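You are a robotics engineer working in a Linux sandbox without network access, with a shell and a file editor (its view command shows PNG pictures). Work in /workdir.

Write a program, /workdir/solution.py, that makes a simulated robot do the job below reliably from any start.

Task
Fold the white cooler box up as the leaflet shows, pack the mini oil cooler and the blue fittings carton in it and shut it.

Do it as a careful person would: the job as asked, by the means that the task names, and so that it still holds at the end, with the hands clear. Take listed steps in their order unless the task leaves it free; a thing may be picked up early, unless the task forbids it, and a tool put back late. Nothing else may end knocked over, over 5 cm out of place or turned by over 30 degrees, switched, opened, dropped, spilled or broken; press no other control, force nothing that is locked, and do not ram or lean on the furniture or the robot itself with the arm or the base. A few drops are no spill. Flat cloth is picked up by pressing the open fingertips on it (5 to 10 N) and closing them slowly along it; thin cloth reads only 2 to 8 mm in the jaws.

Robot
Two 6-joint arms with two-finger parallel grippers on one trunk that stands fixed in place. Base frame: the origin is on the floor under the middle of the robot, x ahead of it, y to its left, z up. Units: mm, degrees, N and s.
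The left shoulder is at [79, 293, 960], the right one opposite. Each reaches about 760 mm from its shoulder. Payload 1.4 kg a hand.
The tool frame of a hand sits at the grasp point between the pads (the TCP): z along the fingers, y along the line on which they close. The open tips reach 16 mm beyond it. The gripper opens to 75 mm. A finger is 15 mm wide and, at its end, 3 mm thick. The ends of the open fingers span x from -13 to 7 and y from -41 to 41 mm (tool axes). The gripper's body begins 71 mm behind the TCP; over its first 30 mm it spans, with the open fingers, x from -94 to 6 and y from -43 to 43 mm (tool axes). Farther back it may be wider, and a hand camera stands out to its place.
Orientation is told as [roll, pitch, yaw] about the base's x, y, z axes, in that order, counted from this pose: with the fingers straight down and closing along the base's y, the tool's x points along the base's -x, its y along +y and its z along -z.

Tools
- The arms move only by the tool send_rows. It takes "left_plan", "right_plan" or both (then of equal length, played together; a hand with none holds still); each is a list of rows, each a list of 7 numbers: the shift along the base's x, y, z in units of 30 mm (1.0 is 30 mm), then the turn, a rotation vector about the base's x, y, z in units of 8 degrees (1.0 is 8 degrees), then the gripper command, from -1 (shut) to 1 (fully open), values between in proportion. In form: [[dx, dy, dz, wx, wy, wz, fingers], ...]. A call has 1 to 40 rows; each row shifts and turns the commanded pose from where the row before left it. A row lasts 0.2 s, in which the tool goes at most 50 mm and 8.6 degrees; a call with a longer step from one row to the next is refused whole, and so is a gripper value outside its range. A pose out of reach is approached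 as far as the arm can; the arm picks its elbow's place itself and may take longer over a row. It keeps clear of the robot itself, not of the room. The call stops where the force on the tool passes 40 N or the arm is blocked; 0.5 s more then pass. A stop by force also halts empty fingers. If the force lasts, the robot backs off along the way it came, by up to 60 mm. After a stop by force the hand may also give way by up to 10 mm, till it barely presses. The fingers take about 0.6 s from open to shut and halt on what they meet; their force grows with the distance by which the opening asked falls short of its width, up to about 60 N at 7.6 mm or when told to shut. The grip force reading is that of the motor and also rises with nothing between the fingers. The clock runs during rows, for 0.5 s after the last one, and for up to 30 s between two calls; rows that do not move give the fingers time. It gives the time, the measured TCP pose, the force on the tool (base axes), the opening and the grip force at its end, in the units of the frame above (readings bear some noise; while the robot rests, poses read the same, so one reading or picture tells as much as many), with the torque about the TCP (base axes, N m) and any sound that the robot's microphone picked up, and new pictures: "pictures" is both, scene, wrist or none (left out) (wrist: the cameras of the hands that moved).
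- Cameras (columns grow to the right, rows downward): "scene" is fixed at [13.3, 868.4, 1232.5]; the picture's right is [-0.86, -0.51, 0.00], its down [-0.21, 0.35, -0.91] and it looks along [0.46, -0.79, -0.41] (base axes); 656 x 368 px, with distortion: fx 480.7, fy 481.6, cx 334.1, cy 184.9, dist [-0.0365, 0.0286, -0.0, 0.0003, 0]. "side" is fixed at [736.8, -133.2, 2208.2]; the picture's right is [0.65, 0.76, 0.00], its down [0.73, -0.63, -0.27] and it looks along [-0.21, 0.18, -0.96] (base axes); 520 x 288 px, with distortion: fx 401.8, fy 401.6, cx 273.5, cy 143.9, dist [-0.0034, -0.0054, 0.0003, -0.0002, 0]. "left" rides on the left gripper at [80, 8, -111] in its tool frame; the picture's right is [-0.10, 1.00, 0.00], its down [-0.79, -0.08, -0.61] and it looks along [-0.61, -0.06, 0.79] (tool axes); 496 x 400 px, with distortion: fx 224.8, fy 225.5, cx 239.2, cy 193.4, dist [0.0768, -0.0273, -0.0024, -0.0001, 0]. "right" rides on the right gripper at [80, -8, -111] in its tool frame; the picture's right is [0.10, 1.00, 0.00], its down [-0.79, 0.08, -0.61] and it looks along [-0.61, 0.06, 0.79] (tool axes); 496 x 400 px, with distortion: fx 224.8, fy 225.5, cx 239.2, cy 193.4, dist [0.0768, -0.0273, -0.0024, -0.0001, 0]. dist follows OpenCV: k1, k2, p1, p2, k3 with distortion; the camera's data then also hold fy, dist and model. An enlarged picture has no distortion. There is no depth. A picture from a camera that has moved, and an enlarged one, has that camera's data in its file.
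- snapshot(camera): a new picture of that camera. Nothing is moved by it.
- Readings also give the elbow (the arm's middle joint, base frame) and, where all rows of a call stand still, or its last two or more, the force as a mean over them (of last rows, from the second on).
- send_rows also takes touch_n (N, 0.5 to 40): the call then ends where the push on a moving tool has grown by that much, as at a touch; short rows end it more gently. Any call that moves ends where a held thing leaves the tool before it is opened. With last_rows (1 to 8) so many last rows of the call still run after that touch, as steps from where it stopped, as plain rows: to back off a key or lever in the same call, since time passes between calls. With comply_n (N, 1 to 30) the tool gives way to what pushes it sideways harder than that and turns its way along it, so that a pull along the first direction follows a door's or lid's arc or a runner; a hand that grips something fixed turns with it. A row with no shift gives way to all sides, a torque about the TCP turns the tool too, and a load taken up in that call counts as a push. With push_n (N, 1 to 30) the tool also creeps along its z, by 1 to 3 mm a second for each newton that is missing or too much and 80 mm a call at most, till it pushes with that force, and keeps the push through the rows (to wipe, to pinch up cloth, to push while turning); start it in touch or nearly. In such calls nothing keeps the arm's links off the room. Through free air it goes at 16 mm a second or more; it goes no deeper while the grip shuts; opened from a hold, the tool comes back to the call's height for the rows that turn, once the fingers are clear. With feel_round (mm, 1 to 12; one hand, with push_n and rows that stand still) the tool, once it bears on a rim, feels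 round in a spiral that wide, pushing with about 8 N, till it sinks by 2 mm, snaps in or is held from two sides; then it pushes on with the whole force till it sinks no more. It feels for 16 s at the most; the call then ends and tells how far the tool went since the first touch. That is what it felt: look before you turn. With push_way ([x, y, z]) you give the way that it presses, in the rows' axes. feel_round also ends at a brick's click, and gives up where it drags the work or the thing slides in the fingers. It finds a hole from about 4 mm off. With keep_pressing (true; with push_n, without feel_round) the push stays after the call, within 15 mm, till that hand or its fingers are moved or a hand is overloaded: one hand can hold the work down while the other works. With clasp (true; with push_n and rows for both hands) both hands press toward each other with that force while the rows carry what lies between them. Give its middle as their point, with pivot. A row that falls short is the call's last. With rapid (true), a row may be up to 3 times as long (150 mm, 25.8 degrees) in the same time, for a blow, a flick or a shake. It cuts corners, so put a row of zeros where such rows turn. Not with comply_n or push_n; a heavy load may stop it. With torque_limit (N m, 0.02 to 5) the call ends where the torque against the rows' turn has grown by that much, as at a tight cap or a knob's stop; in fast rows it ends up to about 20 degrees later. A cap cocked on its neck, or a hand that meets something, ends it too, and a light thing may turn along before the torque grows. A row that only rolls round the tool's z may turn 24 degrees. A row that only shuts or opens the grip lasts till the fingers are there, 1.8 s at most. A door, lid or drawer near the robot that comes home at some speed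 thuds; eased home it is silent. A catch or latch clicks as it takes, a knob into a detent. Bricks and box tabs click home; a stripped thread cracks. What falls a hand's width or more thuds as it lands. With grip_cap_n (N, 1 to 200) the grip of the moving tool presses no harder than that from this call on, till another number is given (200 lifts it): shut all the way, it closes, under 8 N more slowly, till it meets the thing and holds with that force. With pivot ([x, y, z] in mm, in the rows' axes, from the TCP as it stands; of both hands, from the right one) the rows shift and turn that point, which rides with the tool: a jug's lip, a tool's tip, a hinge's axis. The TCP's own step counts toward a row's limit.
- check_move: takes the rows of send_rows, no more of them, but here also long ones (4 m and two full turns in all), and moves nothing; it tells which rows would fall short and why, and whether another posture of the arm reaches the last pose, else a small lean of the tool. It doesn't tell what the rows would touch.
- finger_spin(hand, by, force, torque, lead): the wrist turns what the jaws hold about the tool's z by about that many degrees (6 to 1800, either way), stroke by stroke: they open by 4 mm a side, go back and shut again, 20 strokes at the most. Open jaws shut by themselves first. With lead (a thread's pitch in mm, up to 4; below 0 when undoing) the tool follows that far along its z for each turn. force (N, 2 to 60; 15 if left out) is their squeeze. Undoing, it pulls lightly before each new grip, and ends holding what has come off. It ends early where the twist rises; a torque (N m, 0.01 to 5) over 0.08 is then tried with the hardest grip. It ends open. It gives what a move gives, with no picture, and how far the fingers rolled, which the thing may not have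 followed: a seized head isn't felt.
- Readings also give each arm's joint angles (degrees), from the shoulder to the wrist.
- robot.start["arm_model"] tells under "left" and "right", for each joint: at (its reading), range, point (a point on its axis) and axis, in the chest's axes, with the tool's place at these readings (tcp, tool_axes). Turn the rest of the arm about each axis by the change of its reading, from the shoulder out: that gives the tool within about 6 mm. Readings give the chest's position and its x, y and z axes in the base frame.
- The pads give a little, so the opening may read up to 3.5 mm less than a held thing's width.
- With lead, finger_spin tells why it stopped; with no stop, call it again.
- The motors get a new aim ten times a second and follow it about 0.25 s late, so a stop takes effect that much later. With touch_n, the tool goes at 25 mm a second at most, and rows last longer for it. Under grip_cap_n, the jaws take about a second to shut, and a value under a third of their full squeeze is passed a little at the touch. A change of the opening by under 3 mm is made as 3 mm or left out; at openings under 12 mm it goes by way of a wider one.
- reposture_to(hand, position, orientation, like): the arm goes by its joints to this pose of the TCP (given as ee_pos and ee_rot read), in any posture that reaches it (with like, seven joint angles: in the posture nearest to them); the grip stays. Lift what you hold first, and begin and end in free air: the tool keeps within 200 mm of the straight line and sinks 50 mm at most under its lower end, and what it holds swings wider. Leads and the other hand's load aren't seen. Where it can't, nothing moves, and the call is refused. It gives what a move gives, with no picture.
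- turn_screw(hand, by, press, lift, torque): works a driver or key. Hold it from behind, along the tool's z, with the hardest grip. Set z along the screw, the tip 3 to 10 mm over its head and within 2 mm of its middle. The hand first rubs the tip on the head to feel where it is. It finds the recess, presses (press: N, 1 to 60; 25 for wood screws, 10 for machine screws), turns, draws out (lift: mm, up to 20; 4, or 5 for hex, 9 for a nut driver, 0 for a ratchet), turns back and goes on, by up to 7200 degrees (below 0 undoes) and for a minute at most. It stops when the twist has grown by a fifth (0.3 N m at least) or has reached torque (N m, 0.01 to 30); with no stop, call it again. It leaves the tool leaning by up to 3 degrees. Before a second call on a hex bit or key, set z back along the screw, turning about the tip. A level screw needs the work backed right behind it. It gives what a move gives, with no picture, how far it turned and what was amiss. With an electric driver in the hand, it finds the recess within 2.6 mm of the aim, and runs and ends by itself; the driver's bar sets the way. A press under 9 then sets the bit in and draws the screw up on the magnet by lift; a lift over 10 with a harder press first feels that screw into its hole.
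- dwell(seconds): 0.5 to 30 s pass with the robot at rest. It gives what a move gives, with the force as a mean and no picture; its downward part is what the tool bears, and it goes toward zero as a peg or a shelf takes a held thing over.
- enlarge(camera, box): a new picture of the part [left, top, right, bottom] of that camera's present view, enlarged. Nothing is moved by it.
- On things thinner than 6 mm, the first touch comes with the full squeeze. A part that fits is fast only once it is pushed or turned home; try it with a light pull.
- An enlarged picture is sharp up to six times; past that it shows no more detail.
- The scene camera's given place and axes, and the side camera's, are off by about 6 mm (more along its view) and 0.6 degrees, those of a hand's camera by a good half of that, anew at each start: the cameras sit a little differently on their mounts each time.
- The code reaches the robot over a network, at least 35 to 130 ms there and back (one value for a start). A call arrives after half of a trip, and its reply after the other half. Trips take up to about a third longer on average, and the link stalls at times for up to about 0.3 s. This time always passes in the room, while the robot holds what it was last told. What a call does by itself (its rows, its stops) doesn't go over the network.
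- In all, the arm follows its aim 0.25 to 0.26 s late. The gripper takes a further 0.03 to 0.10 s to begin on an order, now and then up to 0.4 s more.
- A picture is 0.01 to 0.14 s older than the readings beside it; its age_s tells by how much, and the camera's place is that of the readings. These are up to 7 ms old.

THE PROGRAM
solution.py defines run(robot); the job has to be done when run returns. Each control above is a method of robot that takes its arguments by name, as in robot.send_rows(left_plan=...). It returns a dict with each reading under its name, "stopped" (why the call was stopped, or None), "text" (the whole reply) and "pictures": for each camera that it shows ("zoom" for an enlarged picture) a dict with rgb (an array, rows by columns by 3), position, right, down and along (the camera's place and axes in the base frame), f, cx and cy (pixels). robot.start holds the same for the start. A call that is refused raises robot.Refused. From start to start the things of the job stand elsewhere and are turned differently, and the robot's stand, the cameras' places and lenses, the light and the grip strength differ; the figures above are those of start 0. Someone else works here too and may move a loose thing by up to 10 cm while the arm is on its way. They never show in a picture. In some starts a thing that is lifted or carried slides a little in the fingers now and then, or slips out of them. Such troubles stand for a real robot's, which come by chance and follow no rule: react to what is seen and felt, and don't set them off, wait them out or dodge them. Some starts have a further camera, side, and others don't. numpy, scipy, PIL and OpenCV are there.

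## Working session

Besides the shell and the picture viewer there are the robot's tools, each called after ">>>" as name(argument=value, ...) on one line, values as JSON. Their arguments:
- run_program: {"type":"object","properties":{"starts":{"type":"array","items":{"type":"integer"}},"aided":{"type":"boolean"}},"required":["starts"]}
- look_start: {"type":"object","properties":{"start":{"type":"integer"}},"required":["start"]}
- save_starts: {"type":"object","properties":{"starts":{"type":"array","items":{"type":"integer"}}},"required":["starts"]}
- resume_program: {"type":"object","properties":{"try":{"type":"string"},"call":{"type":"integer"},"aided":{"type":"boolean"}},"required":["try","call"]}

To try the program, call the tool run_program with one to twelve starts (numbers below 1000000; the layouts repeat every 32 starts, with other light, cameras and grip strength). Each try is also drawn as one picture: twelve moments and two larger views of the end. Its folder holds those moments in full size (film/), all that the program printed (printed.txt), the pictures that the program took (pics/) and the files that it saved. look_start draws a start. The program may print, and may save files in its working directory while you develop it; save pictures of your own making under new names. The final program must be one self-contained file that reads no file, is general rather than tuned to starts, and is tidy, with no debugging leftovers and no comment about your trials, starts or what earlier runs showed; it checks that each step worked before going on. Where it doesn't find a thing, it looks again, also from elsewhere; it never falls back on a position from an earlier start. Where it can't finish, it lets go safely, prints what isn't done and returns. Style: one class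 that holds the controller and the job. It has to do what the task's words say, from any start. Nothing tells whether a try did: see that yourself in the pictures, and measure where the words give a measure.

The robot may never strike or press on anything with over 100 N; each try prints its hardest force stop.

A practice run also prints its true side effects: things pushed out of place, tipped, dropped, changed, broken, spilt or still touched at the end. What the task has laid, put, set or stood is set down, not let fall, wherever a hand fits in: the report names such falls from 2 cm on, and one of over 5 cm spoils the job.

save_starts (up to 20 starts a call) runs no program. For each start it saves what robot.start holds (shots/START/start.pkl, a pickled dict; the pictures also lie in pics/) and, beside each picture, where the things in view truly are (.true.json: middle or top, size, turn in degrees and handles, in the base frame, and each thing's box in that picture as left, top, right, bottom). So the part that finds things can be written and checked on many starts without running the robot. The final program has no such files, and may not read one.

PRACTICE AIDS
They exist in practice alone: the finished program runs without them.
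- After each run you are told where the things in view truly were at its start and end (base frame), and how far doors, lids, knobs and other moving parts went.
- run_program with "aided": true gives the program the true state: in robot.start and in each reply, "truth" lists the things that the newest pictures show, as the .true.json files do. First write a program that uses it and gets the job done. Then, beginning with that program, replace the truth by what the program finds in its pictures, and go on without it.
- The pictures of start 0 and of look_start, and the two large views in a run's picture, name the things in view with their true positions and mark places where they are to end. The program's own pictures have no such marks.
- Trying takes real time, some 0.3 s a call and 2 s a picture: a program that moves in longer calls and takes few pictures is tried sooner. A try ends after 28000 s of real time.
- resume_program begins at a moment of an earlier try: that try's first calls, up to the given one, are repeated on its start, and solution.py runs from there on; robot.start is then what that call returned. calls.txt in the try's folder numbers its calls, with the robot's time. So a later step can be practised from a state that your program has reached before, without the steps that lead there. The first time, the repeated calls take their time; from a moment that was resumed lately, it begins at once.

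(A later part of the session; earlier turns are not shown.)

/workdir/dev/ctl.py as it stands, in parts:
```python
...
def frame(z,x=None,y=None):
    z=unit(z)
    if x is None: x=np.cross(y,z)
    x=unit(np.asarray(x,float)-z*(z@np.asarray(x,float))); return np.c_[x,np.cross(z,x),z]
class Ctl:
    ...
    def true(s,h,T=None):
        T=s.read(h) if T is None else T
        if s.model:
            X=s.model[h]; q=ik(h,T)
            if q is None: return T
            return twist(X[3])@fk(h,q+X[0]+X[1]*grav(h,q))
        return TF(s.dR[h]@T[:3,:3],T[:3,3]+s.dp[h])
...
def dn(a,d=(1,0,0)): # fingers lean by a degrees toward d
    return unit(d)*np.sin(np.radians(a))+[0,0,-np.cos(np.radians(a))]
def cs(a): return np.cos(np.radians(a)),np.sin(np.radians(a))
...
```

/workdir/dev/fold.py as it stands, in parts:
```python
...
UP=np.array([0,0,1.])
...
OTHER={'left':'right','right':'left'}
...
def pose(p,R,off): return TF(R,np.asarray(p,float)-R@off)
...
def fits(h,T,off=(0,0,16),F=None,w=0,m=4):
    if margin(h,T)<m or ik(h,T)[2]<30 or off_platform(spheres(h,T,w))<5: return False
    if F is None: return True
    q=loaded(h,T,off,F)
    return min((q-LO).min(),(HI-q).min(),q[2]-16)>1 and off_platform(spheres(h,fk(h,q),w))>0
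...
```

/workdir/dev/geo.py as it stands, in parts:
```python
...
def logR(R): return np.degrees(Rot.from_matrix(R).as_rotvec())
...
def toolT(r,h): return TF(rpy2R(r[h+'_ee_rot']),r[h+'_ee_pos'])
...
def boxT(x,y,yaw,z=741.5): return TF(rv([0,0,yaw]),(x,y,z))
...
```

```bash
cd /workdir; cat dev/fold.py; cat dev/dry.py; cat solution.py; cat dev/lg.py dev/mont.py
```

```text
from ctl import *
import itertools
UP=np.array([0,0,1.])
HINGE={'RS':(None,(91.5,0),(1,0)),'LS':(None,(-91.5,0),(-1,0)),
 'RF':('RS',(115,-68.2),(0,-1)),'RB':('RS',(115,68.2),(0,1)),'LF':('LS',(-115,-68.2),(0,-1)),'LB':('LS',(-115,68.2),(0,1)),
 'FW':(None,(0,-71.6),(0,-1)),'WT':('FW',(0,-116.7),(0,-1)),'IW':('WT',(0,-123.5),(0,-1)),
 'BW':(None,(0,71.5),(0,1)),'LID':('BW',(0,116.5),(0,1)),'RW':('LID',(87.1,195),(1,0)),'LW':('LID',(-87.1,195),(-1,0)),'TK':('LID',(0,249.7),(0,1))}
def panel(n,ang):
    if n is None: return np.eye(4)
    par,p,u=HINGE[n]; return panel(par,ang)@about((*p,0),np.cross((*u,0),UP)*ang.get(n,0))
OTHER={'left':'right','right':'left'}
def spheres(h,T,w=0):
    S=[(x,sg*(y+w/2*k),z,r) for sg in(1,-1) for x,y,z,r,k in[(0,1,9,7,1),(-8,3,-10,14,1),(-22,9,-42,26,1),(-18,18,-88,30,0),(-68,18,-88,30,0),(-44,35,-110,32,0)]]
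    S+=[(-44,0,-150,42,0)[:4],(-44,0,-200,48),(-44,0,-240,48),(80,8 if h=='left' else -8,-111,26),(35,0,-118,15)]
    S=np.array(S,float); S[:,:3]=ap(T,S[:,:3]); return S
def gap(A,B): return (np.linalg.norm(A[:,None,:3]-B[None,:,:3],axis=2)-A[:,None,3]-B[None,:,3]).min()
def off_platform(S): return (np.hypot(np.maximum(S[:,0]-160,0),np.maximum(S[:,2]-845,0))-S[:,3]).min()
def corner(R,d,w=0):
    C=np.array([(x,y,15.5) for x in(5.5,-4) for y in(2.5,-2.5)]); k=C@R.T@d; wt=np.exp((k-k.max())/.7); return wt@C/wt.sum()
def pose(p,R,off): return TF(R,np.asarray(p,float)-R@off)
def loaded(h,T,off,F):
    q=ik(h,T)
    return None if q is None else q+np.degrees(jac(h,q,off)[:3].T@F/KJ)
def fits(h,T,off=(0,0,16),F=None,w=0,m=4):
    if margin(h,T)<m or ik(h,T)[2]<30 or off_platform(spheres(h,T,w))<5: return False
    if F is None: return True
    q=loaded(h,T,off,F)
    return min((q-LO).min(),(HI-q).min(),q[2]-16)>1 and off_platform(spheres(h,fk(h,q),w))>0
def above(h,T,dz):
    p=ap(T,[0,0,16])+UP*dz; d=p-BASE[h]; ax=unit(np.cross(d,UP))
    for a in range(0,60,3):
        A=pose(p,rv(ax*a)@T[:3,:3],np.array([0,0,16.])); q=ik(h,A)
        if q is not None and q[2]>34 and q[3]>-84: return A
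    return TF(None,UP*dz)@T
PARK={h:pose((370,sg*290,900),rv([0,0,sg*-0])@R0,np.array([0,0,16.])) for h,sg in(('left',1),('right',-1))}
class Fold(Ctl):
    def P(s,p): return ap(s.B,p)
    def V(s,v): return s.B[:3,:3]@np.asarray(v,float)
    def sync(s): s.B=s.Bt
    def tip(s,h): return ap(inv(s.B)@s.true(h),s.off[h])
    def now(s,h): return s.true(h,s.want[h])
    def goto(s,Ts,g=None,tag=''):
        """free-air move, by the parking places if the hands would meet"""
        def plan(start,goal):
            n=1
            Q={h:(ik(h,start[h]),ik(h,goal.get(h,start[h]))) for h in H}
            while True:
                P={h:[fk(h,a+(b-a)*i/n) for i in range(n+1)] for h,(a,b) in Q.items()}
                if all(np.linalg.norm(a[:3,3]-b[:3,3])<42 and np.linalg.norm(logR(a[:3,:3]@b[:3,:3].T))<7.5 for p in P.values() for a,b in zip(p,p[1:])): break
                n+=1+n//8
            for h in goal:
                z0,z1=[ap(T,[0,0,16])[2] for T in(P[h][0],P[h][-1])]
                P[h]=[TF(None,(0,0,max(0,z0+(z1-z0)*i/n-ap(T,[0,0,16])[2])))@T for i,T in enumerate(P[h])]
            c=min(gap(spheres('left',a,s.g['left']),spheres('right',b,s.g['right'])) for a,b in zip(P['left'][1:],P['right'][1:]))
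            return {h:P[h][1:] for h in goal},c
        goal={h:s.raw(h,T) for h,T in Ts.items()}; cur=dict(s.want); best=None
        routes=[[goal]]+[[{h:PARK[h]},{k:v for k,v in goal.items() if k!=h},{h:goal[h]}] for h in goal if len(goal)>1]+[[{h:PARK[h] for h in goal},goal]]
        for route in routes:
            st=dict(cur); legs=[]; c=999
            for leg in route:
                P,k=plan(st,leg); legs.append(P); c=min(c,k); st.update(leg)
            if best is None or c>best[0]+3: best=(c,legs)
            if c>12: break
        if best[0]<0: print('   goto gap %.0f'%best[0])
        for P in best[1]: s.play(P,{h:[v] for h,v in (g or {}).items()},tag=tag)
    def rise(s,z=80,hs=H):
        P={}
        for h in hs:
            T=s.now(h); dz=741.5+z-ap(T,[0,0,16])[2]
            if dz>1 or s.F[h].any(): P[h]=s.line(h,[above(h,T,max(dz,0))],20)
        if any(s.F[h].any() for h in P): s.play({h:[s.want[h]]*3 for h in P},F={h:(0,0,0) for h in P})
        if P: s.play(P)
    def holders(s,h,spots,press=30):
        out=[]
        for i,p in enumerate(spots):
            p=s.P(np.r_[p,1.5]); d=p-BASE[h]; az=np.degrees(np.arctan2(d[1],d[0]))
            for lean,daz,roll in itertools.product((10,22,34,45,56),(0,-30,30,-60,60),(0,-45,45,-90,90)):
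                d=np.r_[cs(az+daz),0]; R=frame(dn(lean,d),-d)@rv([0,0,roll]); off=corner(R,-UP); T=pose(p,R,off)
                S=spheres(h,T)
                if (S[:,2]-S[:,3])[np.r_[3:6,9:17]].min()<741+s.head: continue
                if fits(h,T,off,-press*UP): out.append((i*6+lean*.15+abs(daz)*.05+abs(roll)*.02,T,off,S))
        return sorted(out,key=lambda c:c[0])
    head=55
    def workers(s,h,pts,n,forces,a0=10,aw=1,w=0,rolls=(0,180,90,45,135)):
        """tool orientations that push along n (box frame) at all pts"""
        n=s.V(n); e=np.cross(UP,n); out=[]
        for a,b,r in itertools.product(a0+np.array([0,-7,7,-14,14,-21,25]),(0,10,-10,20,-20,30,-30),rolls):
            z=-UP+np.tan(np.radians(a))*n+np.tan(np.radians(b))*e; c,sn=cs(r); R=frame(z,c*e+sn*n)
            out.append((abs(a-a0)*aw+abs(b)*.25+(0 if r%180==0 else 6),R,(a,b,r)))
        for cost,R,info in sorted(out,key=lambda c:c[0]):
            off=corner(R,n-UP); Ts=[pose(s.P(p),R,off) for p in pts]
            if all(fits(h,T,off,s.V(F),w) for T,F in zip(Ts,forces)): yield cost,R,off,np.vstack([spheres(h,T,w) for T in Ts]),info
    def team(s,hs,pts,n,forces,spots,press=30,**kw):
        best=None
        for h in hs:
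            Hs=s.holders(OTHER[h],spots,press)
            for cost,R,off,S,info in itertools.islice(s.workers(h,pts,n,forces,**kw),12):
                if best and cost>best[0]: break
                for c2,T,o2,S2 in Hs:
                    if best and cost+c2>best[0]: break
                    g=gap(S,S2); c=cost+c2+max(0,30-g)*.8
                    if g>5 and(best is None or c<best[0]): best=(c,h,R,off,T,o2,g,info)
        assert best,'no posture'
        print('   team %s cost %.0f gap %.0f'%(best[1],best[0],best[6]),best[7],'holder',ap(inv(s.B)@best[4],best[5]),inv(s.B)[:3,:3]@best[4][:3,2])
        return best[1:6]
    def hold(s,h,T,off,press):
        s.off[h]=off; s.move(h,TF(None,(0,0,8))@T,step=20); s.move(h,T,step=4,f=(0,0,-8)); s.move(h,f=(0,0,-press),hold=3)
    def push(s,h,R,pts,f,press=None,step=6,hold=0,tag='',**kw):
        """worker along pts with force f; the holder takes half of the sideways load"""
        o=OTHER[h]; P=s.line(h,[pose(s.P(p),R,s.off[h]) for p in pts],step) or [s.want[h]]; P+=[P[-1]]*hold; f=np.array(f,float)
        if press is None: return s.play({h:P},F={h:f},tag=tag,**kw)
        return s.play({h:P,o:[s.want[o]]*len(P)},F={h:f,o:np.r_[-.45*f[:2],-press]},tag=tag,**kw)
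    def log1(s,tag,h): s.show(tag,[h])
    def raise_flap(s,name,L,M,spots,hs=H,at=0,Fr=15,upto=62,over=140,press=30,tail=True):
        par,p,u=HINGE[name]; u=np.array((*u,0.)); p=np.array((*p,0.))+np.cross(u,UP)*at
        U=lambda a:u*cs(a)[0]+UP*cs(a)[1]; Tn=lambda a:U(a+90); Ft=M/L*1000; r2=max(L-15,24)
        pts=[p+u*(L+12),p+u*L,p+U(upto)*L]+([p+U(over)*r2] if over else [])
        h,R,off,T,o2=s.team(hs,pts,-u,[-5*UP,-Fr*u+Ft*UP,-Fr*U(upto)+Ft*Tn(upto),Tn(over or 0)*12],spots,press); o=OTHER[h]
        s.rise(); s.off[h]=off; up=TF(None,(0,0,80))
        s.goto({h:above(h,pose(s.P(pts[0]),R,off),70),o:above(o,T,70)},{h:0,o:0}); s.hold(o,T,o2,press); s.sync()
        if s.ang.get(name,0)<15:
            s.push(h,R,[p+u*(L+9)+UP*6],(0,0,0),step=20); s.push(h,R,[p+u*(L+8)-UP*1.5],(0,0,-5),step=3,hold=1)
            s.push(h,R,[p+u*L-UP*1.5],-7*u-5*UP,press,step=3); s.push(h,R,[],-Fr*u-3*UP,press,hold=2); s.log1('edge',h)
            d0=s.tip(h)-p; extra=0; a=0
            for i in range(16):
                s.push(h,R,[p+U(a+7)*L-UP*1.5],-Fr*U(a)+(Ft+extra)*Tn(a),press,step=3,hold=1)
                d=s.tip(h)-p-UP*d0[2]; a1=np.degrees(np.arctan2(d[2],d@u)); r=np.hypot(d[2],d@u)
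                print('    a%.0f r%.0f t%.0f x%.1f'%(a1,r,s.ang.get(name,0),extra),end='')
                if r<d0@u-9 or a1>upto: break
                extra=np.clip(extra+(.8 if a1-a<3 else -.8 if a1-a>12 else 0),-3,4); a=max(a1,0)
            s.push(h,R,[p+U(a1)*(L+15)],(0,0,0),press,step=8); print(); s.log1('released',h); s.sync()
        if not over: return h,R
        a0=s.ang[name]
        if a0<12: return
        d=min(L*cs(a0)[1]-2,15)
        s.push(h,R,[p+u*(L+14)+UP*max(s.tip(h)[2],10),p+u*(L*cs(a0)[0]+10)+UP*(L*cs(a0)[1]-d)],(0,0,0),step=15)
        for b in(a0+15,90): 
            s.push(h,R,[p+U(a)*L-UP*d+u*2 for a in np.linspace(a0,b,4)],Tn(b)*Ft*.8-u*2,press,step=4); a0=b
        for b in(115,over):
            s.push(h,R,[p+U(a)*r2-Tn(a)*2 for a in np.linspace(a0,b,3)[1:]],Tn(b)*M/r2*1000*.85,press,step=3); a0=b; s.log1('over',h)
        s.push(h,R,[],Tn(over)*(M/r2*1000+3),press,hold=2); s.call('dwell',seconds=6); s.log1('set',h)
        s.push(h,R,[p+U(a)*r2-Tn(a)*3 for a in(over,115,90,60)]+[p+U(50)*(L+15)],(0,0,0),press,step=10); s.log1('done',h); s.sync()
    def fold_ear(s,name,hs=H,over=152,spots=((0,0),),press=14):
        side,p,u=HINGE[name]; sg=np.sign(p[0])
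        def pt(a,r=40,o=4): return ap(panel(name,{side:s.ang[side],name:a}),(sg*112,p[1]+u[1]*r,-o))
        arc=[pt(0,40,14)]+[pt(a) for a in np.linspace(0,over,9)]
        h,R,off,T,o2=s.team(hs,[arc[0],arc[5],arc[-1]],(0,-u[1],0),[np.zeros(3)]*3,spots,press,a0=3,aw=.5,rolls=(0,180,90,45,135)); o=OTHER[h]
        off=np.array([0,0,16.]); s.rise(); s.off[h]=off; up=TF(None,(0,0,80))
        s.goto({h:above(h,pose(s.P(arc[0]),R,off),50),o:above(o,T,70)},{h:0,o:0}); s.hold(o,T,o2,press); s.sync()
        s.push(h,R,arc[:1],(0,0,0),step=15); s.push(h,R,arc[1:],(sg*1.2,-u[1]*.7,0),step=8); s.call('dwell',seconds=3); s.log1('over',h)
        s.push(h,R,[pt(a) for a in(125,100,75,60)],(0,0,0),step=12); s.log1('done',h); s.sync()
    def slide(s,Bto,pts,press=12):
        B0=s.B; RO={'left':-50,'right':50}
        for h in H: s.off[h]=np.array([0,0,16.])
        P=lambda h,B,z:nat(h,ap(B,np.r_[pts[h],z]),15,RO[h])
        s.goto({h:P(h,B0,60) for h in H},{h:0 for h in H})
        s.play({h:s.line(h,[P(h,B0,3)],12) for h in H}); s.play({h:[s.want[h]]*2 for h in H},F={h:(0,0,-press) for h in H})
        c=np.array([0,50,0])
        Bs=[lerp(B0@TF(None,c),Bto@TF(None,c),t)@TF(None,-c) for t in np.linspace(0,1,25)]
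        for i in range(0,24,6):
            F={h:np.r_[(s.B[:3,:3].T@unit(ap(Bs[i+6],np.r_[pts[h],0])-ap(Bs[i+5],np.r_[pts[h],0])))[:2]*.41*press,-press] for h in H}
            s.play({h:[s.raw(h,P(h,B,1.5)) for B in Bs[i+1:i+7]] for h in H},F=F)
        s.B=Bto; s.show('slid'); s.rise(); s.sync()
    def pry(s,h,name,L,R0_,cap=16,N=30,tilt=25,at=0,gapo=4,rows=6):
        par,p,u=HINGE[name]; u=np.array((*u,0.)); p=np.array((*p,0.))+np.cross(u,UP)*at; ax=s.V(np.cross(u,UP))
        R=R0_; sg=-np.sign(R[:,1]@s.V(u)); x=corner(R,-UP)[0]
        c=p+u*(L+gapo-37.5); s.off[h]=np.array([x,0,16.]); T=pose(s.P(c),R,s.off[h])
        s.goto({h:above(h,T,50)},{h:75}); s.move(h,TF(None,UP*6)@T,step=15); s.settle(h,1.5)
        s.move(h,T,step=3,f=(0,0,-10)); s.off[h]=np.array([x,sg*16,16.]); s.move(h,f=(0,0,-N*.9),hold=3); s.log1('pressed',h)
        s.move(h,g=0,grip_cap_n=cap); s.log1('squeezed g%.1f'%s.last[h+'_grip_force'],h)
        w=s.last[h+'_width']; s.off[h]=np.array([x,sg*(w/2+1.5),16.]); T=s.now(h); piv=ap(T,s.off[h])
        for k in(.4,1):
            A=about(piv,ax*tilt*k)@T
            s.move(h,A,turn=tilt/rows,f=(0,0,-N)); s.log1('tilt g%.1f'%s.last[h+'_grip_force'],h)
        s.move(h,g=75,hold=1,grip_cap_n=200); s.rise(50,[h]); s.bias[h]*=0; s.log1('done',h); s.sync()
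"""kinematic dry run: python3 dev/dry.py START"""
import sys,pickle,json,glob,runpy,os,copy
sys.path.insert(0,'/workdir/dev')
from geo import *
class Dry:
    class Refused(Exception): pass
    def __init__(s,n):
        s.start=pickle.load(open(f'/workdir/shots/{n}/start.pkl','rb'))
        T={}
        for f in glob.glob(f'/workdir/shots/{n}/pics/*.true.json'):
            for t in json.load(open(f))['things']: T[t['name']]=t
        s.start['truth']=list(T.values()); s.T={h:toolT(s.start,h) for h in('left','right')}; s.w={'left':75.,'right':75.}
        s.M={h:inv(s.T[h])@camT(s.start['pictures'][h]) for h in s.T}; s.n=0
    def pic(s,cam):
        c=dict(s.start['pictures'][cam])
        if cam in s.T:
            C=s.T[cam]@s.M[cam]; c.update(position=C[:3,3],right=C[:3,0],down=C[:3,1],along=C[:3,2],rgb=c['rgb']*0)
        return c
    def reply(s,pics=()):
        r={k:v for k,v in s.start.items() if k!='arm_model'}; r['pictures']={c:s.pic(c) for c in pics}; s.n+=1
        for h,T in s.T.items():
            r[h+'_ee_pos']=T[:3,3].tolist(); r[h+'_ee_rot']=R2rpy(T[:3,:3]).tolist(); r[h+'_width']=s.w[h]; r[h+'_mean force']=[0,0,0]
            q=ik(h,T); r[h+'_joint angles']=np.insert(q if q is not None else np.zeros(6),2,0).tolist()
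        return r
    def send_rows(s,pictures=None,**k):
        hs=[h for h in s.T if h+'_plan' in k]
        for h in hs:
            assert 1<=len(k[h+'_plan'])<=40
            worst=99
            for r in k[h+'_plan']:
                r=np.array(r); assert np.linalg.norm(r[:3])*30<=50 and np.linalg.norm(r[3:6])*8<=8.6,r
                s.T[h]=TF(rv(r[3:6]*8)@s.T[h][:3,:3],s.T[h][:3,3]+30*r[:3]); s.w[h]=(r[6]+1)*37.5
                m=margin(h,s.T[h])
                if m<worst: worst=m; q=ik(h,s.T[h])
            if worst<2: print('### call',s.n+1,h,'margin',round(worst,1),q,s.T[h][:3,3])
        return s.reply((hs if pictures in('wrist','both') else [])+(['scene'] if pictures in('scene','both') else []))
    def snapshot(s,camera): return s.reply([camera])
    def dwell(s,seconds): return s.reply()
    def enlarge(s,camera,box):
        r=s.reply(); c=s.pic(camera); c['rgb']=c['rgb']*0+200; c['rgb'][200:,200:260]=20; r['pictures']={'zoom':c}; return r
import ctl; ctl.Ctl.tips=lambda s,h:None
import fold; fold.Fold.sync=lambda s:setattr(s,'B',s.Bt if s.B is None else s.B); see0=ctl.Ctl.see
def see(s,r):
    see0(s,r); s.ang.update(eval(os.environ.get('ANG','{}')))
ctl.Ctl.see=see; ctl.Ctl.show=lambda *a:None
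os.makedirs('/tmp/dry',exist_ok=True); os.chdir('/tmp/dry')
rb=Dry(int(sys.argv[1])); runpy.run_path('/workdir/solution.py')['run'](rb); print('dry ok',rb.n,'calls')
import sys; sys.path.insert(0,'/workdir/dev')
from fold import *
def run(robot):
    d=Fold(robot); d.use('10'); d.quiet=True; d.resume('020_start10',7); h='right'; s=d
    try:
        sg=np.sign(s.off[h][1]); x=s.off[h][0]; ax=s.V((0,-1,0))
        def log(t): s.log1('%s g%.1f M%.2f roll%.1f'%(t,s.last[h+'_grip_force'],ax@s.last[h+'_moment'],np.degrees(np.arcsin(s.true(h)[2,1]))),h)
        s.move(h,g=0,grip_cap_n=18,f=(0,0,-32)); log('sq')
        for o in(24,31,38):
            s.off[h]=np.array([x,sg*o,16.]); s.move(h,hold=1); log('off')
        T=s.now(h); piv=ap(T,s.off[h])
        for a in(1.5,3,4.5,6,8,11,14,18,22):
            s.move(h,about(piv,ax*a)@T,turn=.8); log('tilt%g'%a)
            if s.last[h+'_width']<35: break
        s.move(h,g=75,hold=1,grip_cap_n=200); s.rise(50,[h]); s.log1('done',h)
    finally: d.save()
import sys,pickle; sys.path.insert(0,'/workdir/dev')
from fold import *
run,a,b=sys.argv[1],int(sys.argv[2]),int(sys.argv[3]); hs=[{'l':'left','r':'right'}[c] for c in (sys.argv[4] if len(sys.argv)>4 else 'lr')]
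L=pickle.load(open(f'/workdir/runs/{run}/log.pkl','rb'))
class R: start=L[0][2]
d=Fold(R); d.use('10')
for i,e in enumerate(L[:b+1]):
    r=e[2]; d.see(r)
    if 'left_ee_pos' in r: d.last.update(r)
    if i<a: continue
    st=e[4]; B=st['B']; o='%d %s'%(i,e[0][:5])
    for h in hs:
        o+=' %s%s F%s FF%s w%.0f'%(h[0],ap(inv(B)@d.true(h),st['off'][h]),-B[:3,:3].T@np.array(r.get(h+'_mean force',d.last[h+'_wrist_force'])),B[:3,:3].T@st['F'][h],d.last[h+'_width'])
    print(' '.join(o.split()),' '.join('%s%.0f'%(k,v) for k,v in d.ang.items() if abs(v)>1.5),d.tb[0],d.tb[1])
import sys
from PIL import Image, ImageDraw
def mont(files,out,cols=3,scale=1.0,labels=None):
    ims=[Image.open(f).convert('RGB') for f in files]
    w=int(max(i.width for i in ims)*scale);h=int(max(i.height for i in ims)*scale)
    rows=(len(ims)+cols-1)//cols
    M=Image.new('RGB',(w*cols,h*rows))
    for k,i in enumerate(ims):
        i=i.resize((int(i.width*scale),int(i.height*scale)),Image.LANCZOS)
        ImageDraw.Draw(i).text((3,3),labels[k] if labels else '/'.join(files[k].split('/')[-3:]),fill=(255,255,0))
        M.paste(i,((k%cols)*w,(k//cols)*h))
    M.save(out)
if __name__=='__main__':
    mont(sys.argv[4:],sys.argv[1],int(sys.argv[2]),float(sys.argv[3]))
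```

View /workdir/start0/pics/000_side.png

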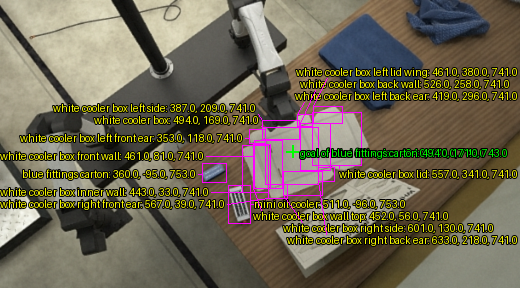

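View /workdir/start0/pics/000_scene.png

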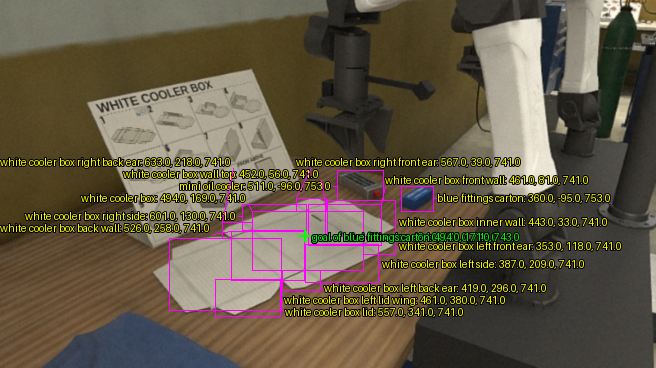

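```bash
cd /workdir; cat dev/lay.py dev/ortho.py; python3 - <<'E'
import json,glob
for n in range(20):
    T={}
    for f in glob.glob(f'/workdir/shots/{n}/pics/*.true.json'):
        for t in json.load(open(f))['things']: T[t['name']]=t
    o=f'{n:2d} side={len(glob.glob(f"/workdir/shots/{n}/pics/*side.png"))} '
    for k in('white cooler box','mini oil cooler','blue fittings carton'):
        t=T.get(k); o+=f" {k[:4]} ({t['centre'][0]:.0f},{t['centre'][1]:.0f},{t['yaw']:.0f})" if t else ' -'
    print(o)
E
```

```text
import pickle,sys; sys.path.insert(0,'dev')
from geo import *
S=2.6; xs=np.arange(860,120,-S); ys=np.arange(620,-420,-S); Y,X=np.meshgrid(ys,xs); P=np.stack([X,Y,X*0+741],-1)
ims=[]
for n in range(20):
    c=pickle.load(open(f'shots/{n}/start.pkl','rb'))['pictures']['side']
    uv=project(c,ap(inv(camT(c)),P)).astype('f4'); im=cv2.remap(c['rgb'],uv[...,0],uv[...,1],cv2.INTER_CUBIC)
    for x in range(200,900,100): cv2.line(im,(0,int((860-x)/S)),(8 if x!=400 else 1000,int((860-x)/S)),(255,0,0),1)
    for y in range(-400,700,100): cv2.line(im,(int((620-y)/S),0),(int((620-y)/S),8 if y else 1000),(255,0,0),1)
    cv2.putText(im,str(n),(12,22),0,.6,(255,255,0),2); ims.append(im)
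cv2.imwrite('dev/m1.png',np.vstack([np.hstack(ims[i:i+4]) for i in range(0,20,4)])[...,::-1])
import pickle,numpy as np,cv2
L=pickle.load(open('runs/005_start0/log.pkl','rb'))
Z=[r['pictures']['zoom'] for n,k,r in L if n=='enlarge' and k['camera']=='side'][:6]
a=np.radians(-20.4); X=np.array([np.cos(a),np.sin(a),0]);Y=np.array([-np.sin(a),np.cos(a),0])
S=4
us=np.arange(-160,160,1/S);vs=np.arange(-190,310,1/S)
V,U=np.meshgrid(vs,us)
P=np.array([494,169,743])+U[...,None]*X+V[...,None]*Y
acc=np.zeros(U.shape+(3,));W=np.zeros(U.shape)
for c in Z:
    d=P-c['position'];z=d@c['along'];x=c['cx']+c['f']*(d@c['right'])/z;y=c['cy']+c['f']*(d@c['down'])/z
    h,w=c['rgb'].shape[:2]
    wt=np.clip(np.minimum(np.minimum(x,w-1-x),np.minimum(y,h-1-y)),0,30)
    acc+=cv2.remap(c['rgb'],x.astype('f4'),y.astype('f4'),cv2.INTER_CUBIC)*wt[...,None];W+=wt
im=(acc/np.maximum(W,1e-6)[...,None]).astype('u1')
cv2.imwrite('dev/ortho.png',im[...,::-1])
f=im.astype(float); ch=cv2.GaussianBlur(f[...,2]/(f[...,0]+1),(0,0),1.0)
g=cv2.GaussianBlur(f.mean(2),(0,0),1.0)
print(g[640,800],g[40,800])
m=(g>135).astype('u1')
cs,hi=cv2.findContours(m,cv2.RETR_CCOMP,cv2.CHAIN_APPROX_NONE)
for c in sorted(cs,key=cv2.contourArea)[::-1][:6]:
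    if cv2.contourArea(c)<500: continue
    p=cv2.approxPolyDP(c,2.5,True)[:,0]
    print(cv2.contourArea(c)/16,[(round(us[j],1),round(vs[i],1)) for i,j in p.tolist()].__repr__().replace('np.float64',''))
 0 side=1  whit (494,169,-20) mini (511,-96,-24) blue (360,-95,-100)
 1 side=1  whit (459,56,17) mini (700,-159,-178) blue (406,-182,-140)
 2 side=1  whit (399,226,-40) mini (420,-91,22) blue (328,9,11)
 3 side=1  whit (465,88,-75) mini (471,-151,165) blue (305,-159,-102)
 4 side=1  whit (341,77,-64) mini (477,-191,104) blue (317,-184,137)
 5 side=1  whit (435,35,21) mini (445,-208,168) blue (324,-217,-93)
 6 side=1  whit (446,154,-60) mini (528,-81,-8) blue (380,-93,128)
 7 side=1  whit (361,72,-53) mini (518,-102,15) blue (274,-141,8)
 8 side=1  whit (404,26,-110) mini (570,-300,-175) blue (412,-202,175)
 9 side=1  whit (516,170,23) mini (491,-57,168) blue (334,-89,156)
10 side=1  whit (433,-16,-72) mini (583,-263,40) blue (413,-254,122)
11 side=1  whit (401,101,-122) mini (316,-157,82) blue (491,-129,-38)
12 side=1  whit (423,30,4) mini (604,-92,-137) blue (522,-220,86)
13 side=1  whit (382,23,-27) mini (566,-169,166) blue (400,-263,25)
14 side=1  whit (422,74,-113) mini (533,-186,-86) blue (416,-210,-94)
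15 side=1  whit (382,125,-98) mini (443,-175,-5) blue (327,-108,-174)
16 side=1  whit (476,266,-44) mini (638,54,161) blue (484,-6,121)
17 side=1  whit (469,152,-56) mini (601,-51,-41) blue (453,-112,-2)
18 side=1  whit (453,164,-51) mini (629,-194,5) blue (643,-86,10)
19 side=1  whit (488,207,-83) mini (542,-76,-28) blue (369,-22,-58)
```

```bash
cd /workdir; python3 dev/lay.py
```

```text
(no output)
```

View /workdir/dev/m1.png

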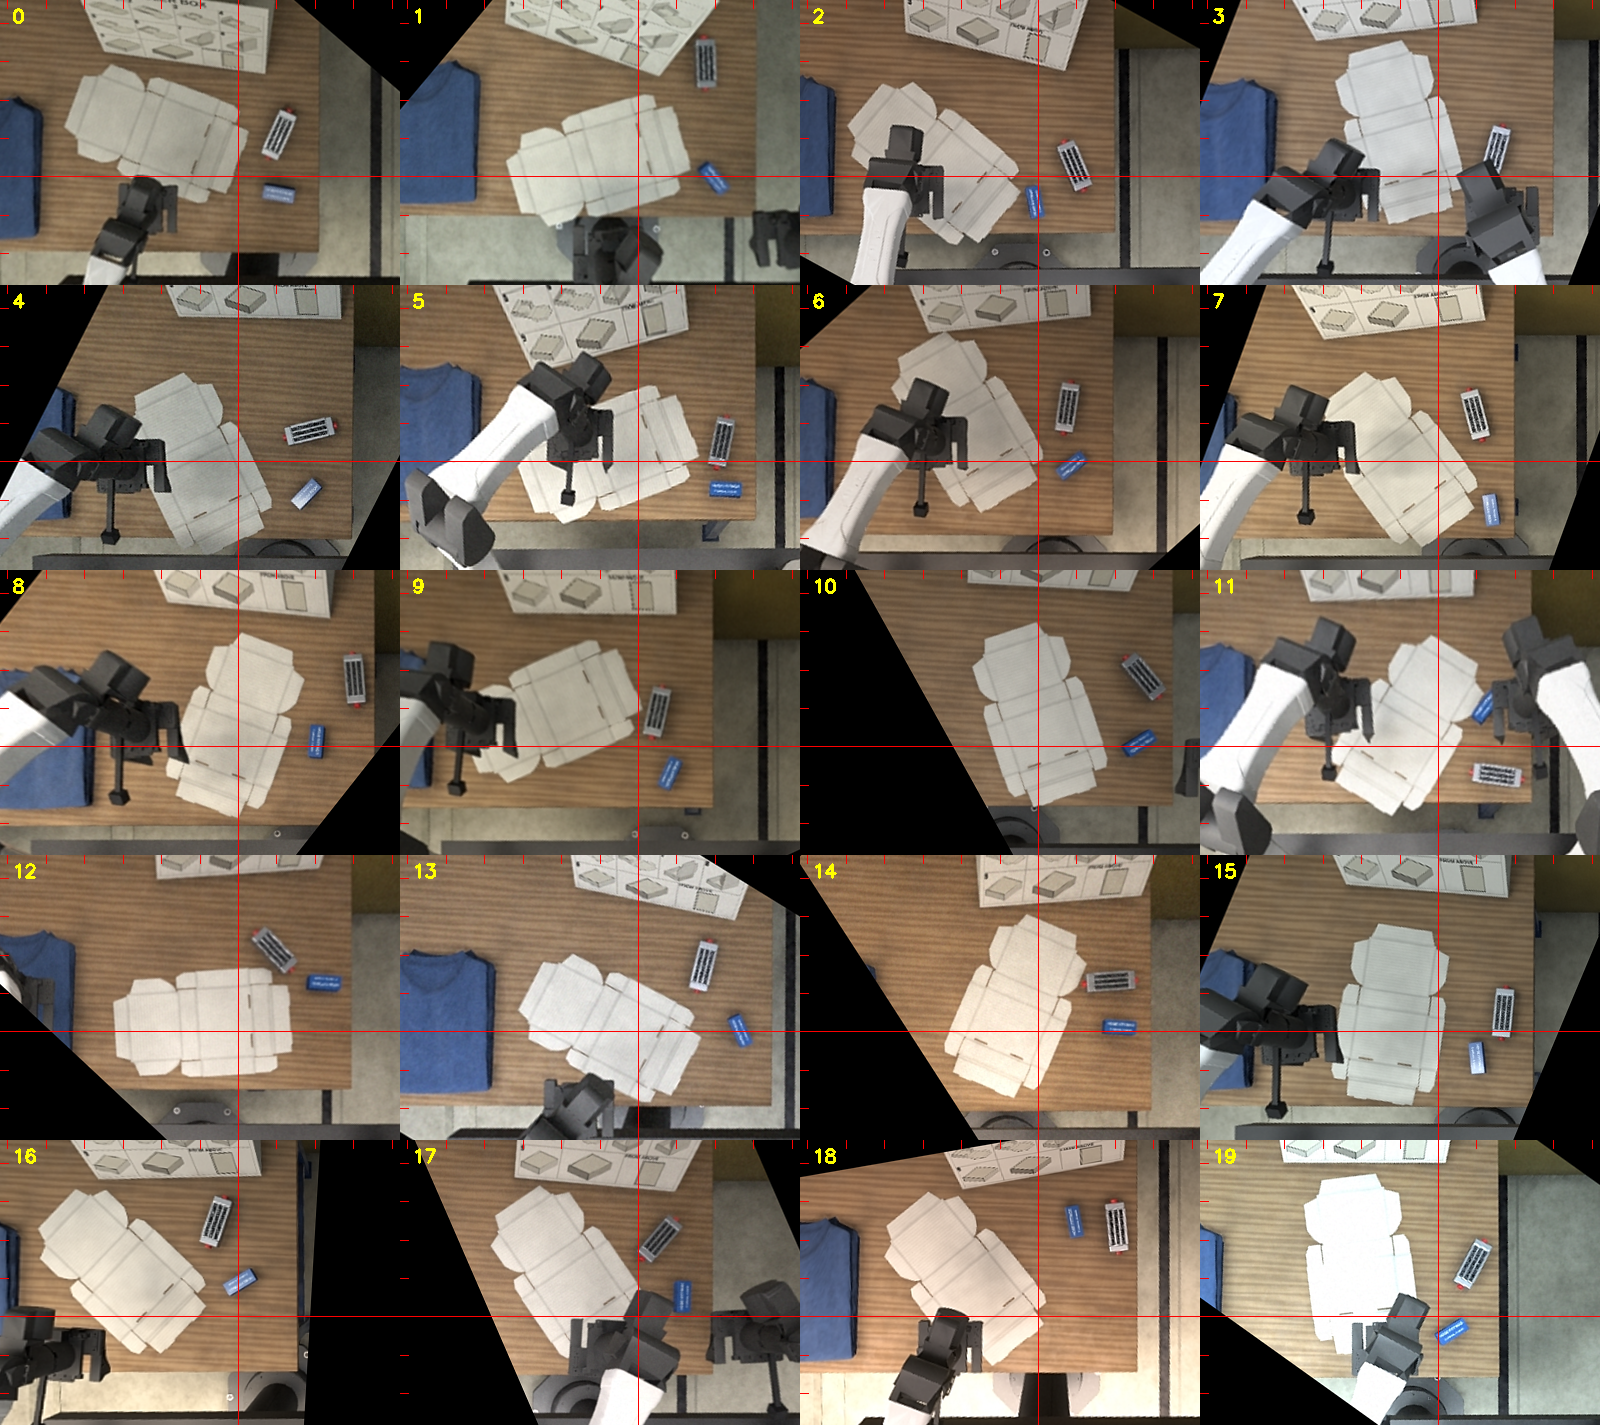

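```bash
cd /workdir; cat > dev/t6.py <<'E'
import sys; sys.path.insert(0,'/workdir/dev')
from fold import *
E={'RS':((136.5,0),(-1,0),45,45),'LS':((-136.5,0),(1,0),45,45),'FW':((0,-166.6),(0,1),20,60),'RW':((123.8,195),(-1,0),20,37),'LW':((-123.8,195),(1,0),20,37),'TK':((0,286),(0,-1),45,37)}
def best(B,k):
    p,n,al,L=E[k]; n=B[:3,:3]@np.r_[n,0]; e=np.cross(UP,n); p=ap(B,np.r_[p,-1.5])
    for lam in(45,35,25,20,15,10,5,0):
        for h in H:
            for b in(0,12,-12,24,-24):
                for sg in(1,-1):
                    z=-UP+np.tan(np.radians(lam))*n+np.tan(np.radians(b))*e; R=frame(z,sg*e); off=np.array([0,-np.sign(R[:,1]@n)*20,16.])
                    for a in(0,al,-al):
                        q=p+e*a
                        if fits(h,pose(q-n*10,R,off),off,-5*UP,40,3) and fits(h,pose(q+UP*10,R,off),off,n*16+UP*6,40,3) and fits(h,pose(q+UP*28+n*L*.4,R,off),off,n*6,40,3): return '%s%-2d'%(h[0],lam)
    return ' - '
for yaw in(20,0,-20,-40,-60,-90):
    print('yaw',yaw,'   '.join(E))
    for Y in(0,60,120,180,240):
        print('  Y%-4d'%Y,' | '.join(' '.join(best(boxT(X,Y,yaw),k) for k in E) for X in(370,410)))
E
time python3 dev/t6.py
```

```text
yaw 20 RS   LS   FW   RW   LW   TK
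  Y0    l25 l25 r45 l35  -  l45 | l15 l45 r45 l25 l25 l45
  Y60   l35 l25 r45 l35  -  l45 | l20 l45 r45 l25 l25 l45
  Y120  l25 l25 r45 l25  -  l45 | l25 l45 r45 l25 l25 l45
  Y180  l25 l35 r45 l25  -  l45 | l20 l45 r45 l20 l25 l45
  Y240  l25 l35 r45 l20  -  l45 | l20 l45 r45 l15 l25 l45
yaw 0 RS   LS   FW   RW   LW   TK
  Y0    l20 l5  r45 l20 l10 l45 | l10 l25 r45 l15 l35 l45
  Y60   l20 l5  r45 l15 l10 l45 | l10 l25 r45 l10 l35 l45
  Y120  l20 l5  r45 l15 l10 l45 | l10 l25 r45 l10 l35 l45
  Y180  l20 l5  r45 l20 l10 l45 | l10 l25 r45 l10 l35 l45
  Y240  l15 l5  l45 l20 l10 l45 | l10 l25 r45 l15 l35 l45
yaw -20 RS   LS   FW   RW   LW   TK
  Y0    r25 l25 r45 l0  l45 l45 | r15 r45 r45  -  l45 l45
  Y60   r25 l25 r45 l10 l45 l45 | r15 l35 r45 l0  l45 l45
  Y120  r15 l25 r45 l15 l45 l45 | r5  l35 r45 l5  l45 l35
  Y180  l10 l25 l45 l15 l45 l35 | l5  l35 l45 l10 l45 l35
  Y240  l15 l25 l45 l20 l45 l35 | l10 l35 l45 l15 l45 l25
yaw -40 RS   LS   FW   RW   LW   TK
  Y0    r45 l45 r35  -  l45 l35 | r35 l45 r45  -  l45 l25
  Y60   r45 l35 r35 l5  l45 l25 | r35 l45 l45  -  l45 l20
  Y120  r45 l35 r35 l10 l45 l25 | r35 l45 l45 l5  l45 l15
  Y180  r35 l35 l35 l20 l45 l25 | r25 l45 l45 l0  l45 l10
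  Y240  l25 l35 l45 l15 l45 l20 | l20 l45 l45 l5  l45 l15
yaw -60 RS   LS   FW   RW   LW   TK
  Y0    r45 l45 r20  -  l45 l5  | r45 l45 r35  -  l45  - 
  Y60   r45 l45 l25  -  l45 l5  | r45 l45 l35  -  l45  - 
  Y120  r45 l45 l25 l0  l45 l15 | r45 l45 l35  -  l45 l5 
  Y180  r45 l45 l25 l10 l45 l10 | r45 l45 l35 l0  l45 l0 
  Y240  r45 l45 l25 l15 l45 l0  | r45 l45 l35 l5  l45  - 
yaw -90 RS   LS   FW   RW   LW   TK
  Y0    r45 l45  -  r45 l45  -  | r45 l45 l10 r45 l45  - 
  Y60   r45 l45  -  r45 l45  -  | r45 l45 l10 r45 l45  - 
  Y120  r45 l45  -  r45 l45  -  | r45 l45 l10 r45 l45  - 
  Y180  l45 l45  -  r45 l45  -  | r45 l45 l10 r45 l45  - 
  Y240  l45 l45  -  r45 l45  -  | l45 l45 l10 l15 l35  - 
real	0m23.881s
user	0m22.244s
sys	0m0.275s
```

```bash
cd /workdir; cat > solution.py <<'E'
import sys; sys.path.insert(0,'/workdir/dev')
from fold import *
def run(robot):
    rng=np.random.default_rng(1); out=[]; T0={h:toolT(robot.start,h) for h in H}
    def rand(h,p,ps):
        for k in range(400):
            d=np.r_[cs(rng.uniform(0,360)),0]; R=frame(dn(rng.uniform(0,55),d),-d)@rv([0,0,rng.uniform(0,360)])
            if all(fits(h,pose(q,R,np.array([0,0,16.])),w=75,m=5) for q in ps): return R
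    def row(A,B,w): return [float(v) for v in np.r_[(B[:3,3]-A[:3,3])/30,logR(B[:3,:3]@A[:3,:3].T)/8,w/37.5-1]]
    t=time.time()
    while len(out)<420 and time.time()-t<400:
        m=rng.choice(H); o=OTHER[m]; sg=1 if m=='left' else -1
        po=np.array([rng.uniform(340,480),rng.uniform(-40,200),770]); pe=po+[rng.uniform(-110,110),0,rng.uniform(-10,50)]; ps=pe+[0,sg*270,0]
        Ro=rand(o,po,[po]); Rm=rand(m,ps,[ps,pe,(ps+pe)/2])
        if Ro is None or Rm is None: continue
        w={h:float(rng.choice([0,40,75])) for h in H}; off=np.array([0,0,16.])
        P={o:[pose((380,-sg*300,900),Ro,off)]+[pose(po,Ro,off)]*39,m:[pose((380,sg*380,900),Rm,off)]+[pose(ps+(pe-ps)*i/38,Rm,off) for i in range(39)]}
        plans={h+'_plan':[row(a,b,w[h]) for a,b in zip([T0[h]]+P[h],P[h])] for h in H}
        try: r=robot.check_move(**plans)
        except robot.Refused as e: print(e); continue
        out.append((P,w,m,r))
        if len(out)<4: print(r)
    pickle.dump(out,open('cm.pkl','wb')); print(len(out),time.time()-t)
E
```

```text
(no output)
```

>>> run_program(starts=[10], aided=true)

```text
start 10: the program ran to its end; ended at 34 s after 420 calls; force stops 0; side effects: none; picture: runs/022_start10/film.png
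truly, at the start (base frame, mm): white cooler box middle [433.0, -16.0, 741.0], turned -72.0 degrees; mini oil cooler middle [583.0, -263.0, 753.0], turned 40.0 degrees; white cooler box inside top [435.0, -15.0, 743.0], turned -72.0 degrees; blue fittings carton middle [413.0, -254.0, 753.0], turned 122.0 degrees; folded blue t-shirt middle [482.0, 516.0, 769.0], turned -89.0 degrees; folded blue t-shirt middle [490.0, 507.0, 749.0], turned -91.0 degrees; white cooler box right front ear middle [377.0, -154.0, 741.0], turned to -0.0 degrees (shut 90.0, open 0.0); white cooler box inner wall middle [295.0, -61.0, 741.0], turned to 0.0 degrees (shut 90.0, open 0.0); white cooler box wall top middle [319.0, -53.0, 741.0], turned to -0.0 degrees (shut 90.0, open 0.0); white cooler box right side middle [469.0, -124.0, 741.0], turned to 0.0 degrees (shut 90.0, open 0.0); white cooler box front wall middle [344.0, -45.0, 741.0], turned to -0.0 degrees (shut 90.0, open 0.0); white cooler box left side middle [397.0, 93.0, 741.0], turned to 0.0 degrees (shut 90.0, open 0.0); white cooler box left back ear middle [486.0, 122.0, 741.0], turned to 0.0 degrees (shut 90.0, open 0.0); white cooler box left front ear middle [306.0, 62.0, 741.0], turned to -0.0 degrees (shut 90.0, open 0.0); white cooler box right back ear middle [558.0, -94.0, 741.0], turned to 0.0 degrees (shut 90.0, open 0.0); white cooler box left lid wing middle [577.0, 142.0, 741.0], turned to 0.0 degrees (shut 90.0, open 0.0)
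truly, at the end (base frame, mm): white cooler box middle [433.0, -16.0, 741.0], turned -72.0 degrees; mini oil cooler middle [583.0, -263.0, 753.0], turned 40.0 degrees; white cooler box inside top [435.0, -15.0, 743.0], turned -72.0 degrees; blue fittings carton middle [413.0, -254.0, 753.0], turned 122.0 degrees; folded blue t-shirt middle [482.0, 516.0, 769.0], turned -89.0 degrees; folded blue t-shirt middle [490.0, 507.0, 749.0], turned -91.0 degrees; white cooler box right front ear middle [377.0, -154.0, 741.0], turned to -0.0 degrees (shut 90.0, open 0.0); white cooler box inner wall middle [295.0, -61.0, 741.0], turned to 0.0 degrees (shut 90.0, open 0.0); white cooler box wall top middle [319.0, -53.0, 741.0], turned to -0.0 degrees (shut 90.0, open 0.0); white cooler box right side middle [469.0, -124.0, 741.0], turned to 0.0 degrees (shut 90.0, open 0.0); white cooler box front wall middle [344.0, -45.0, 741.0], turned to -0.0 degrees (shut 90.0, open 0.0); white cooler box left side middle [397.0, 93.0, 741.0], turned to 0.0 degrees (shut 90.0, open 0.0); white cooler box left back ear middle [486.0, 122.0, 741.0], turned to 0.0 degrees (shut 90.0, open 0.0); white cooler box left front ear middle [306.0, 62.0, 741.0], turned to -0.0 degrees (shut 90.0, open 0.0); white cooler box right back ear middle [558.0, -94.0, 741.0], turned to 0.0 degrees (shut 90.0, open 0.0); white cooler box left lid wing middle [577.0, 142.0, 741.0], turned to 0.0 degrees (shut 90.0, open 0.0)
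truly, parts that move: white cooler box right front ear turns from 90 (shut) to 0 (open) degrees: -0 at the start, -0 to -0 on the way, -0 at the end; white cooler box inner wall turns from 90 (shut) to 0 (open) degrees: 0 at the start, 0 to 0 on the way, 0 at the end; white cooler box wall top turns from 90 (shut) to 0 (open) degrees: -0 at the start, -0 to -0 on the way, -0 at the end; white cooler box right side turns from 90 (shut) to 0 (open) degrees: 0 at the start, 0 to 0 on the way, 0 at the end; white cooler box front wall turns from 90 (shut) to 0 (open) degrees: -0 at the start, -0 to -0 on the way, -0 at the end; white cooler box left side turns from 90 (shut) to 0 (open) degrees: 0 at the start, 0 to 0 on the way, 0 at the end; white cooler box left back ear turns from 90 (shut) to 0 (open) degrees: 0 at the start, 0 to 0 on the way, 0 at the end; white cooler box left front ear turns from 90 (shut) to 0 (open) degrees: -0 at the start, -0 to -0 on the way, -0 at the end
p_z': [740.0, 766.0]}, {'name': 'folded blue t-shirt', 'centre': [482.0, 516.0, 769.0], 'size': [286.0, 372.0, 20.0], 'yaw': -89.0, 'tilt': 0, 'foot_top_z': [756.0, 781.0]}, {'name': 'folded blue t-shirt', 'centre': [490.0, 507.0, 749.0], 'size': [286.0, 372.0, 20.0], 'yaw': -91.0, 'tilt': 0, 'foot_top_z': [736.0, 762.0]}, {'name': 'white cooler box right front ear', 'centre': [377.0, -154.0, 741.0], 'handles': [[355.0, -157.0, 741.0]], 'moves': 'turns', 'axis': [-0.31, 0.95, 0.0], 'pivot': [404.0, -146.0, 741.0], 'now': -0.0, 'shut_open': [90.0, 0.0]}, {'name': 'white cooler box inner wall', 'centre': [295.0, -61.0, 741.0], 'handles': [[282.0, -66.0, 741.0]], 'moves': 'turns', 'axis': [-0.31, 0.95, 0.0], 'pivot': [316.0, -54.0, 741.0], 'now': 0.0, 'shut_open': [90.0, 0.0]}, {'name': 'white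 cooler box wall top', 'centre': [319.0, -53.0, 741.0], 'moves': 'turns', 'axis': [-0.31, 0.95, 0.0], 'pivot': [322.0, -52.0, 741.0], 'now': -0.0, 'shut_open': [90.0, 0.0]}, {'name': 'white cooler box right side', 'centre': [469.0, -124.0, 741.0], 'moves': 'turns', 'axis': [-0.95, -0.31, 0.0], 'pivot': [462.0, -102.0, 741.0], 'now': 0.0, 'shut_open': [90.0, 0.0]}, {'name': 'white cooler box front wall', 'centre': [344.0, -45.0, 741.0], 'moves': 'turns', 'axis': [-0.31, 0.95, 0.0], 'pivot': [365.0, -38.0, 741.0], 'now': -0.0, 'shut_open': [90.0, 0.0]}, {'name': 'white cooler box left side', 'centre': [397.0, 93.0, 741.0], 'moves': 'turns', 'axis': [0.95, 0.31, 0.0], 'pivot': [404.0, 71.0, 741.0], 'now': 0.0, 'shut_open': [90.0, 0.0]}, {'name': 'white cooler box left back ear', 'centre': [486.0, 122.0, 741.0], 'handles': [[507.0, 119.0, 741.0]], 'moves': 'turns', 'axis': [0.31, -0.95, 0.0], 'pivot': [462.0, 115.0, 741.0], 'now': 0.0, 'shut_open': [90.0, 0.0]}, {'name': 'white cooler box left front ear', 'centre': [306.0, 62.0, 741.0], 'handles': [[287.0, 47.0, 741.0]], 'moves': 'turns', 'axis': [-0.31, 0.95, 0.0], 'pivot': [332.0, 72.0, 741.0], 'now': -0.0, 'shut_open': [90.0, 0.0]}, {'name': 'white cooler box right back ear', 'centre': [558.0, -94.0, 741.0], 'handles': [[575.0, -84.0, 741.0]], 'moves': 'turns', 'axis': [0.31, -0.95, 0.0], 'pivot': [534.0, -103.0, 741.0], 'now': 0.0, 'shut_open': [90.0, 0.0]}, {'name': 'white cooler box left lid wing', 'centre': [577.0, 142.0, 741.0], 'handles': [[583.0, 156.0, 741.0]], 'moves': 'turns', 'axis': [0.95, 0.31, 0.0], 'pivot': [580.0, 125.0, 741.0], 'now': 0.0, 'shut_open': [90.0, 0.0]}], 'pictures': {}}
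420 332.0654079914093
```

```bash
cd /workdir; python3 - <<'E'
import pickle,collections,re
O=pickle.load(open('runs/022_start10/cm.pkl','rb'))
C=collections.Counter()
for P,w,m,r in O:
    r={k:v for k,v in r.items() if k not in('truth','pictures')}
    C[re.sub(r'[-\d.]+','N',r['text'])[:260]]+=1
for k,v in C.most_common(8): print(v,repr(k))
for i in(0,1,2): print({k:v for k,v in O[i][3].items() if k not in('truth','pictures','text')})
E
```

```text
79 'every row is in reach'
38 'right hand would fall short: row N, N (row N: joint N at its end (N is at the shoulder); short by N mm and N degrees; another posture of the arm reaches the last pose)'
10 'left hand would fall short: row N, N (row N: joint N at its end (N is at the shoulder); short by N mm and N degrees; another posture of the arm reaches the last pose)'
8 'left hand would fall short: row N, N (row N: the arm would meet the other arm; short by N mm and N degrees; another posture of the arm reaches the last pose)'
7 'left hand would fall short: row N, N, N, N, N, N, N, N, N, N, N, N, N, N (row N: the arm would meet the other arm; short by N mm and N degrees; another posture of the arm reaches the last pose)'
7 'left hand would fall short: row N (row N: joint N at its end (N is at the shoulder); short by N mm and N degrees; another posture of the arm reaches the last pose)'
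7 'left hand would fall short: row N, N (row N: joint N at its end (N is at the shoulder); short by N mm and N degrees; another posture of the arm reaches the last pose)\nright hand would fall short: row N, N, N, N, N, N, N, N, N, N, N, N, N, N, N, N, N, N, N, N, '
7 'right hand would fall short: row N (row N: joint N at its end (N is at the shoulder); short by N mm and N degrees; another posture of the arm reaches the last pose)'
{'stopped': None, 'left hand would fall short': 'row 27, 28, 29, 30, 31, 32, 33, 34, 35, 36, 37, 38, 39, 40 (row 27: the arm would meet the other arm; short by 9.0 mm and 0.0 degrees; another posture of the arm reaches the last pose)'}
{'stopped': None, 'every row is in reach': ''}
{'stopped': None, 'left hand would fall short': 'row 32, 33, 34, 35, 36, 37, 38, 39, 40 (row 32: the arm would meet the other arm; short by 8.0 mm and 0.0 degrees; another posture of the arm reaches the last pose)'}
```

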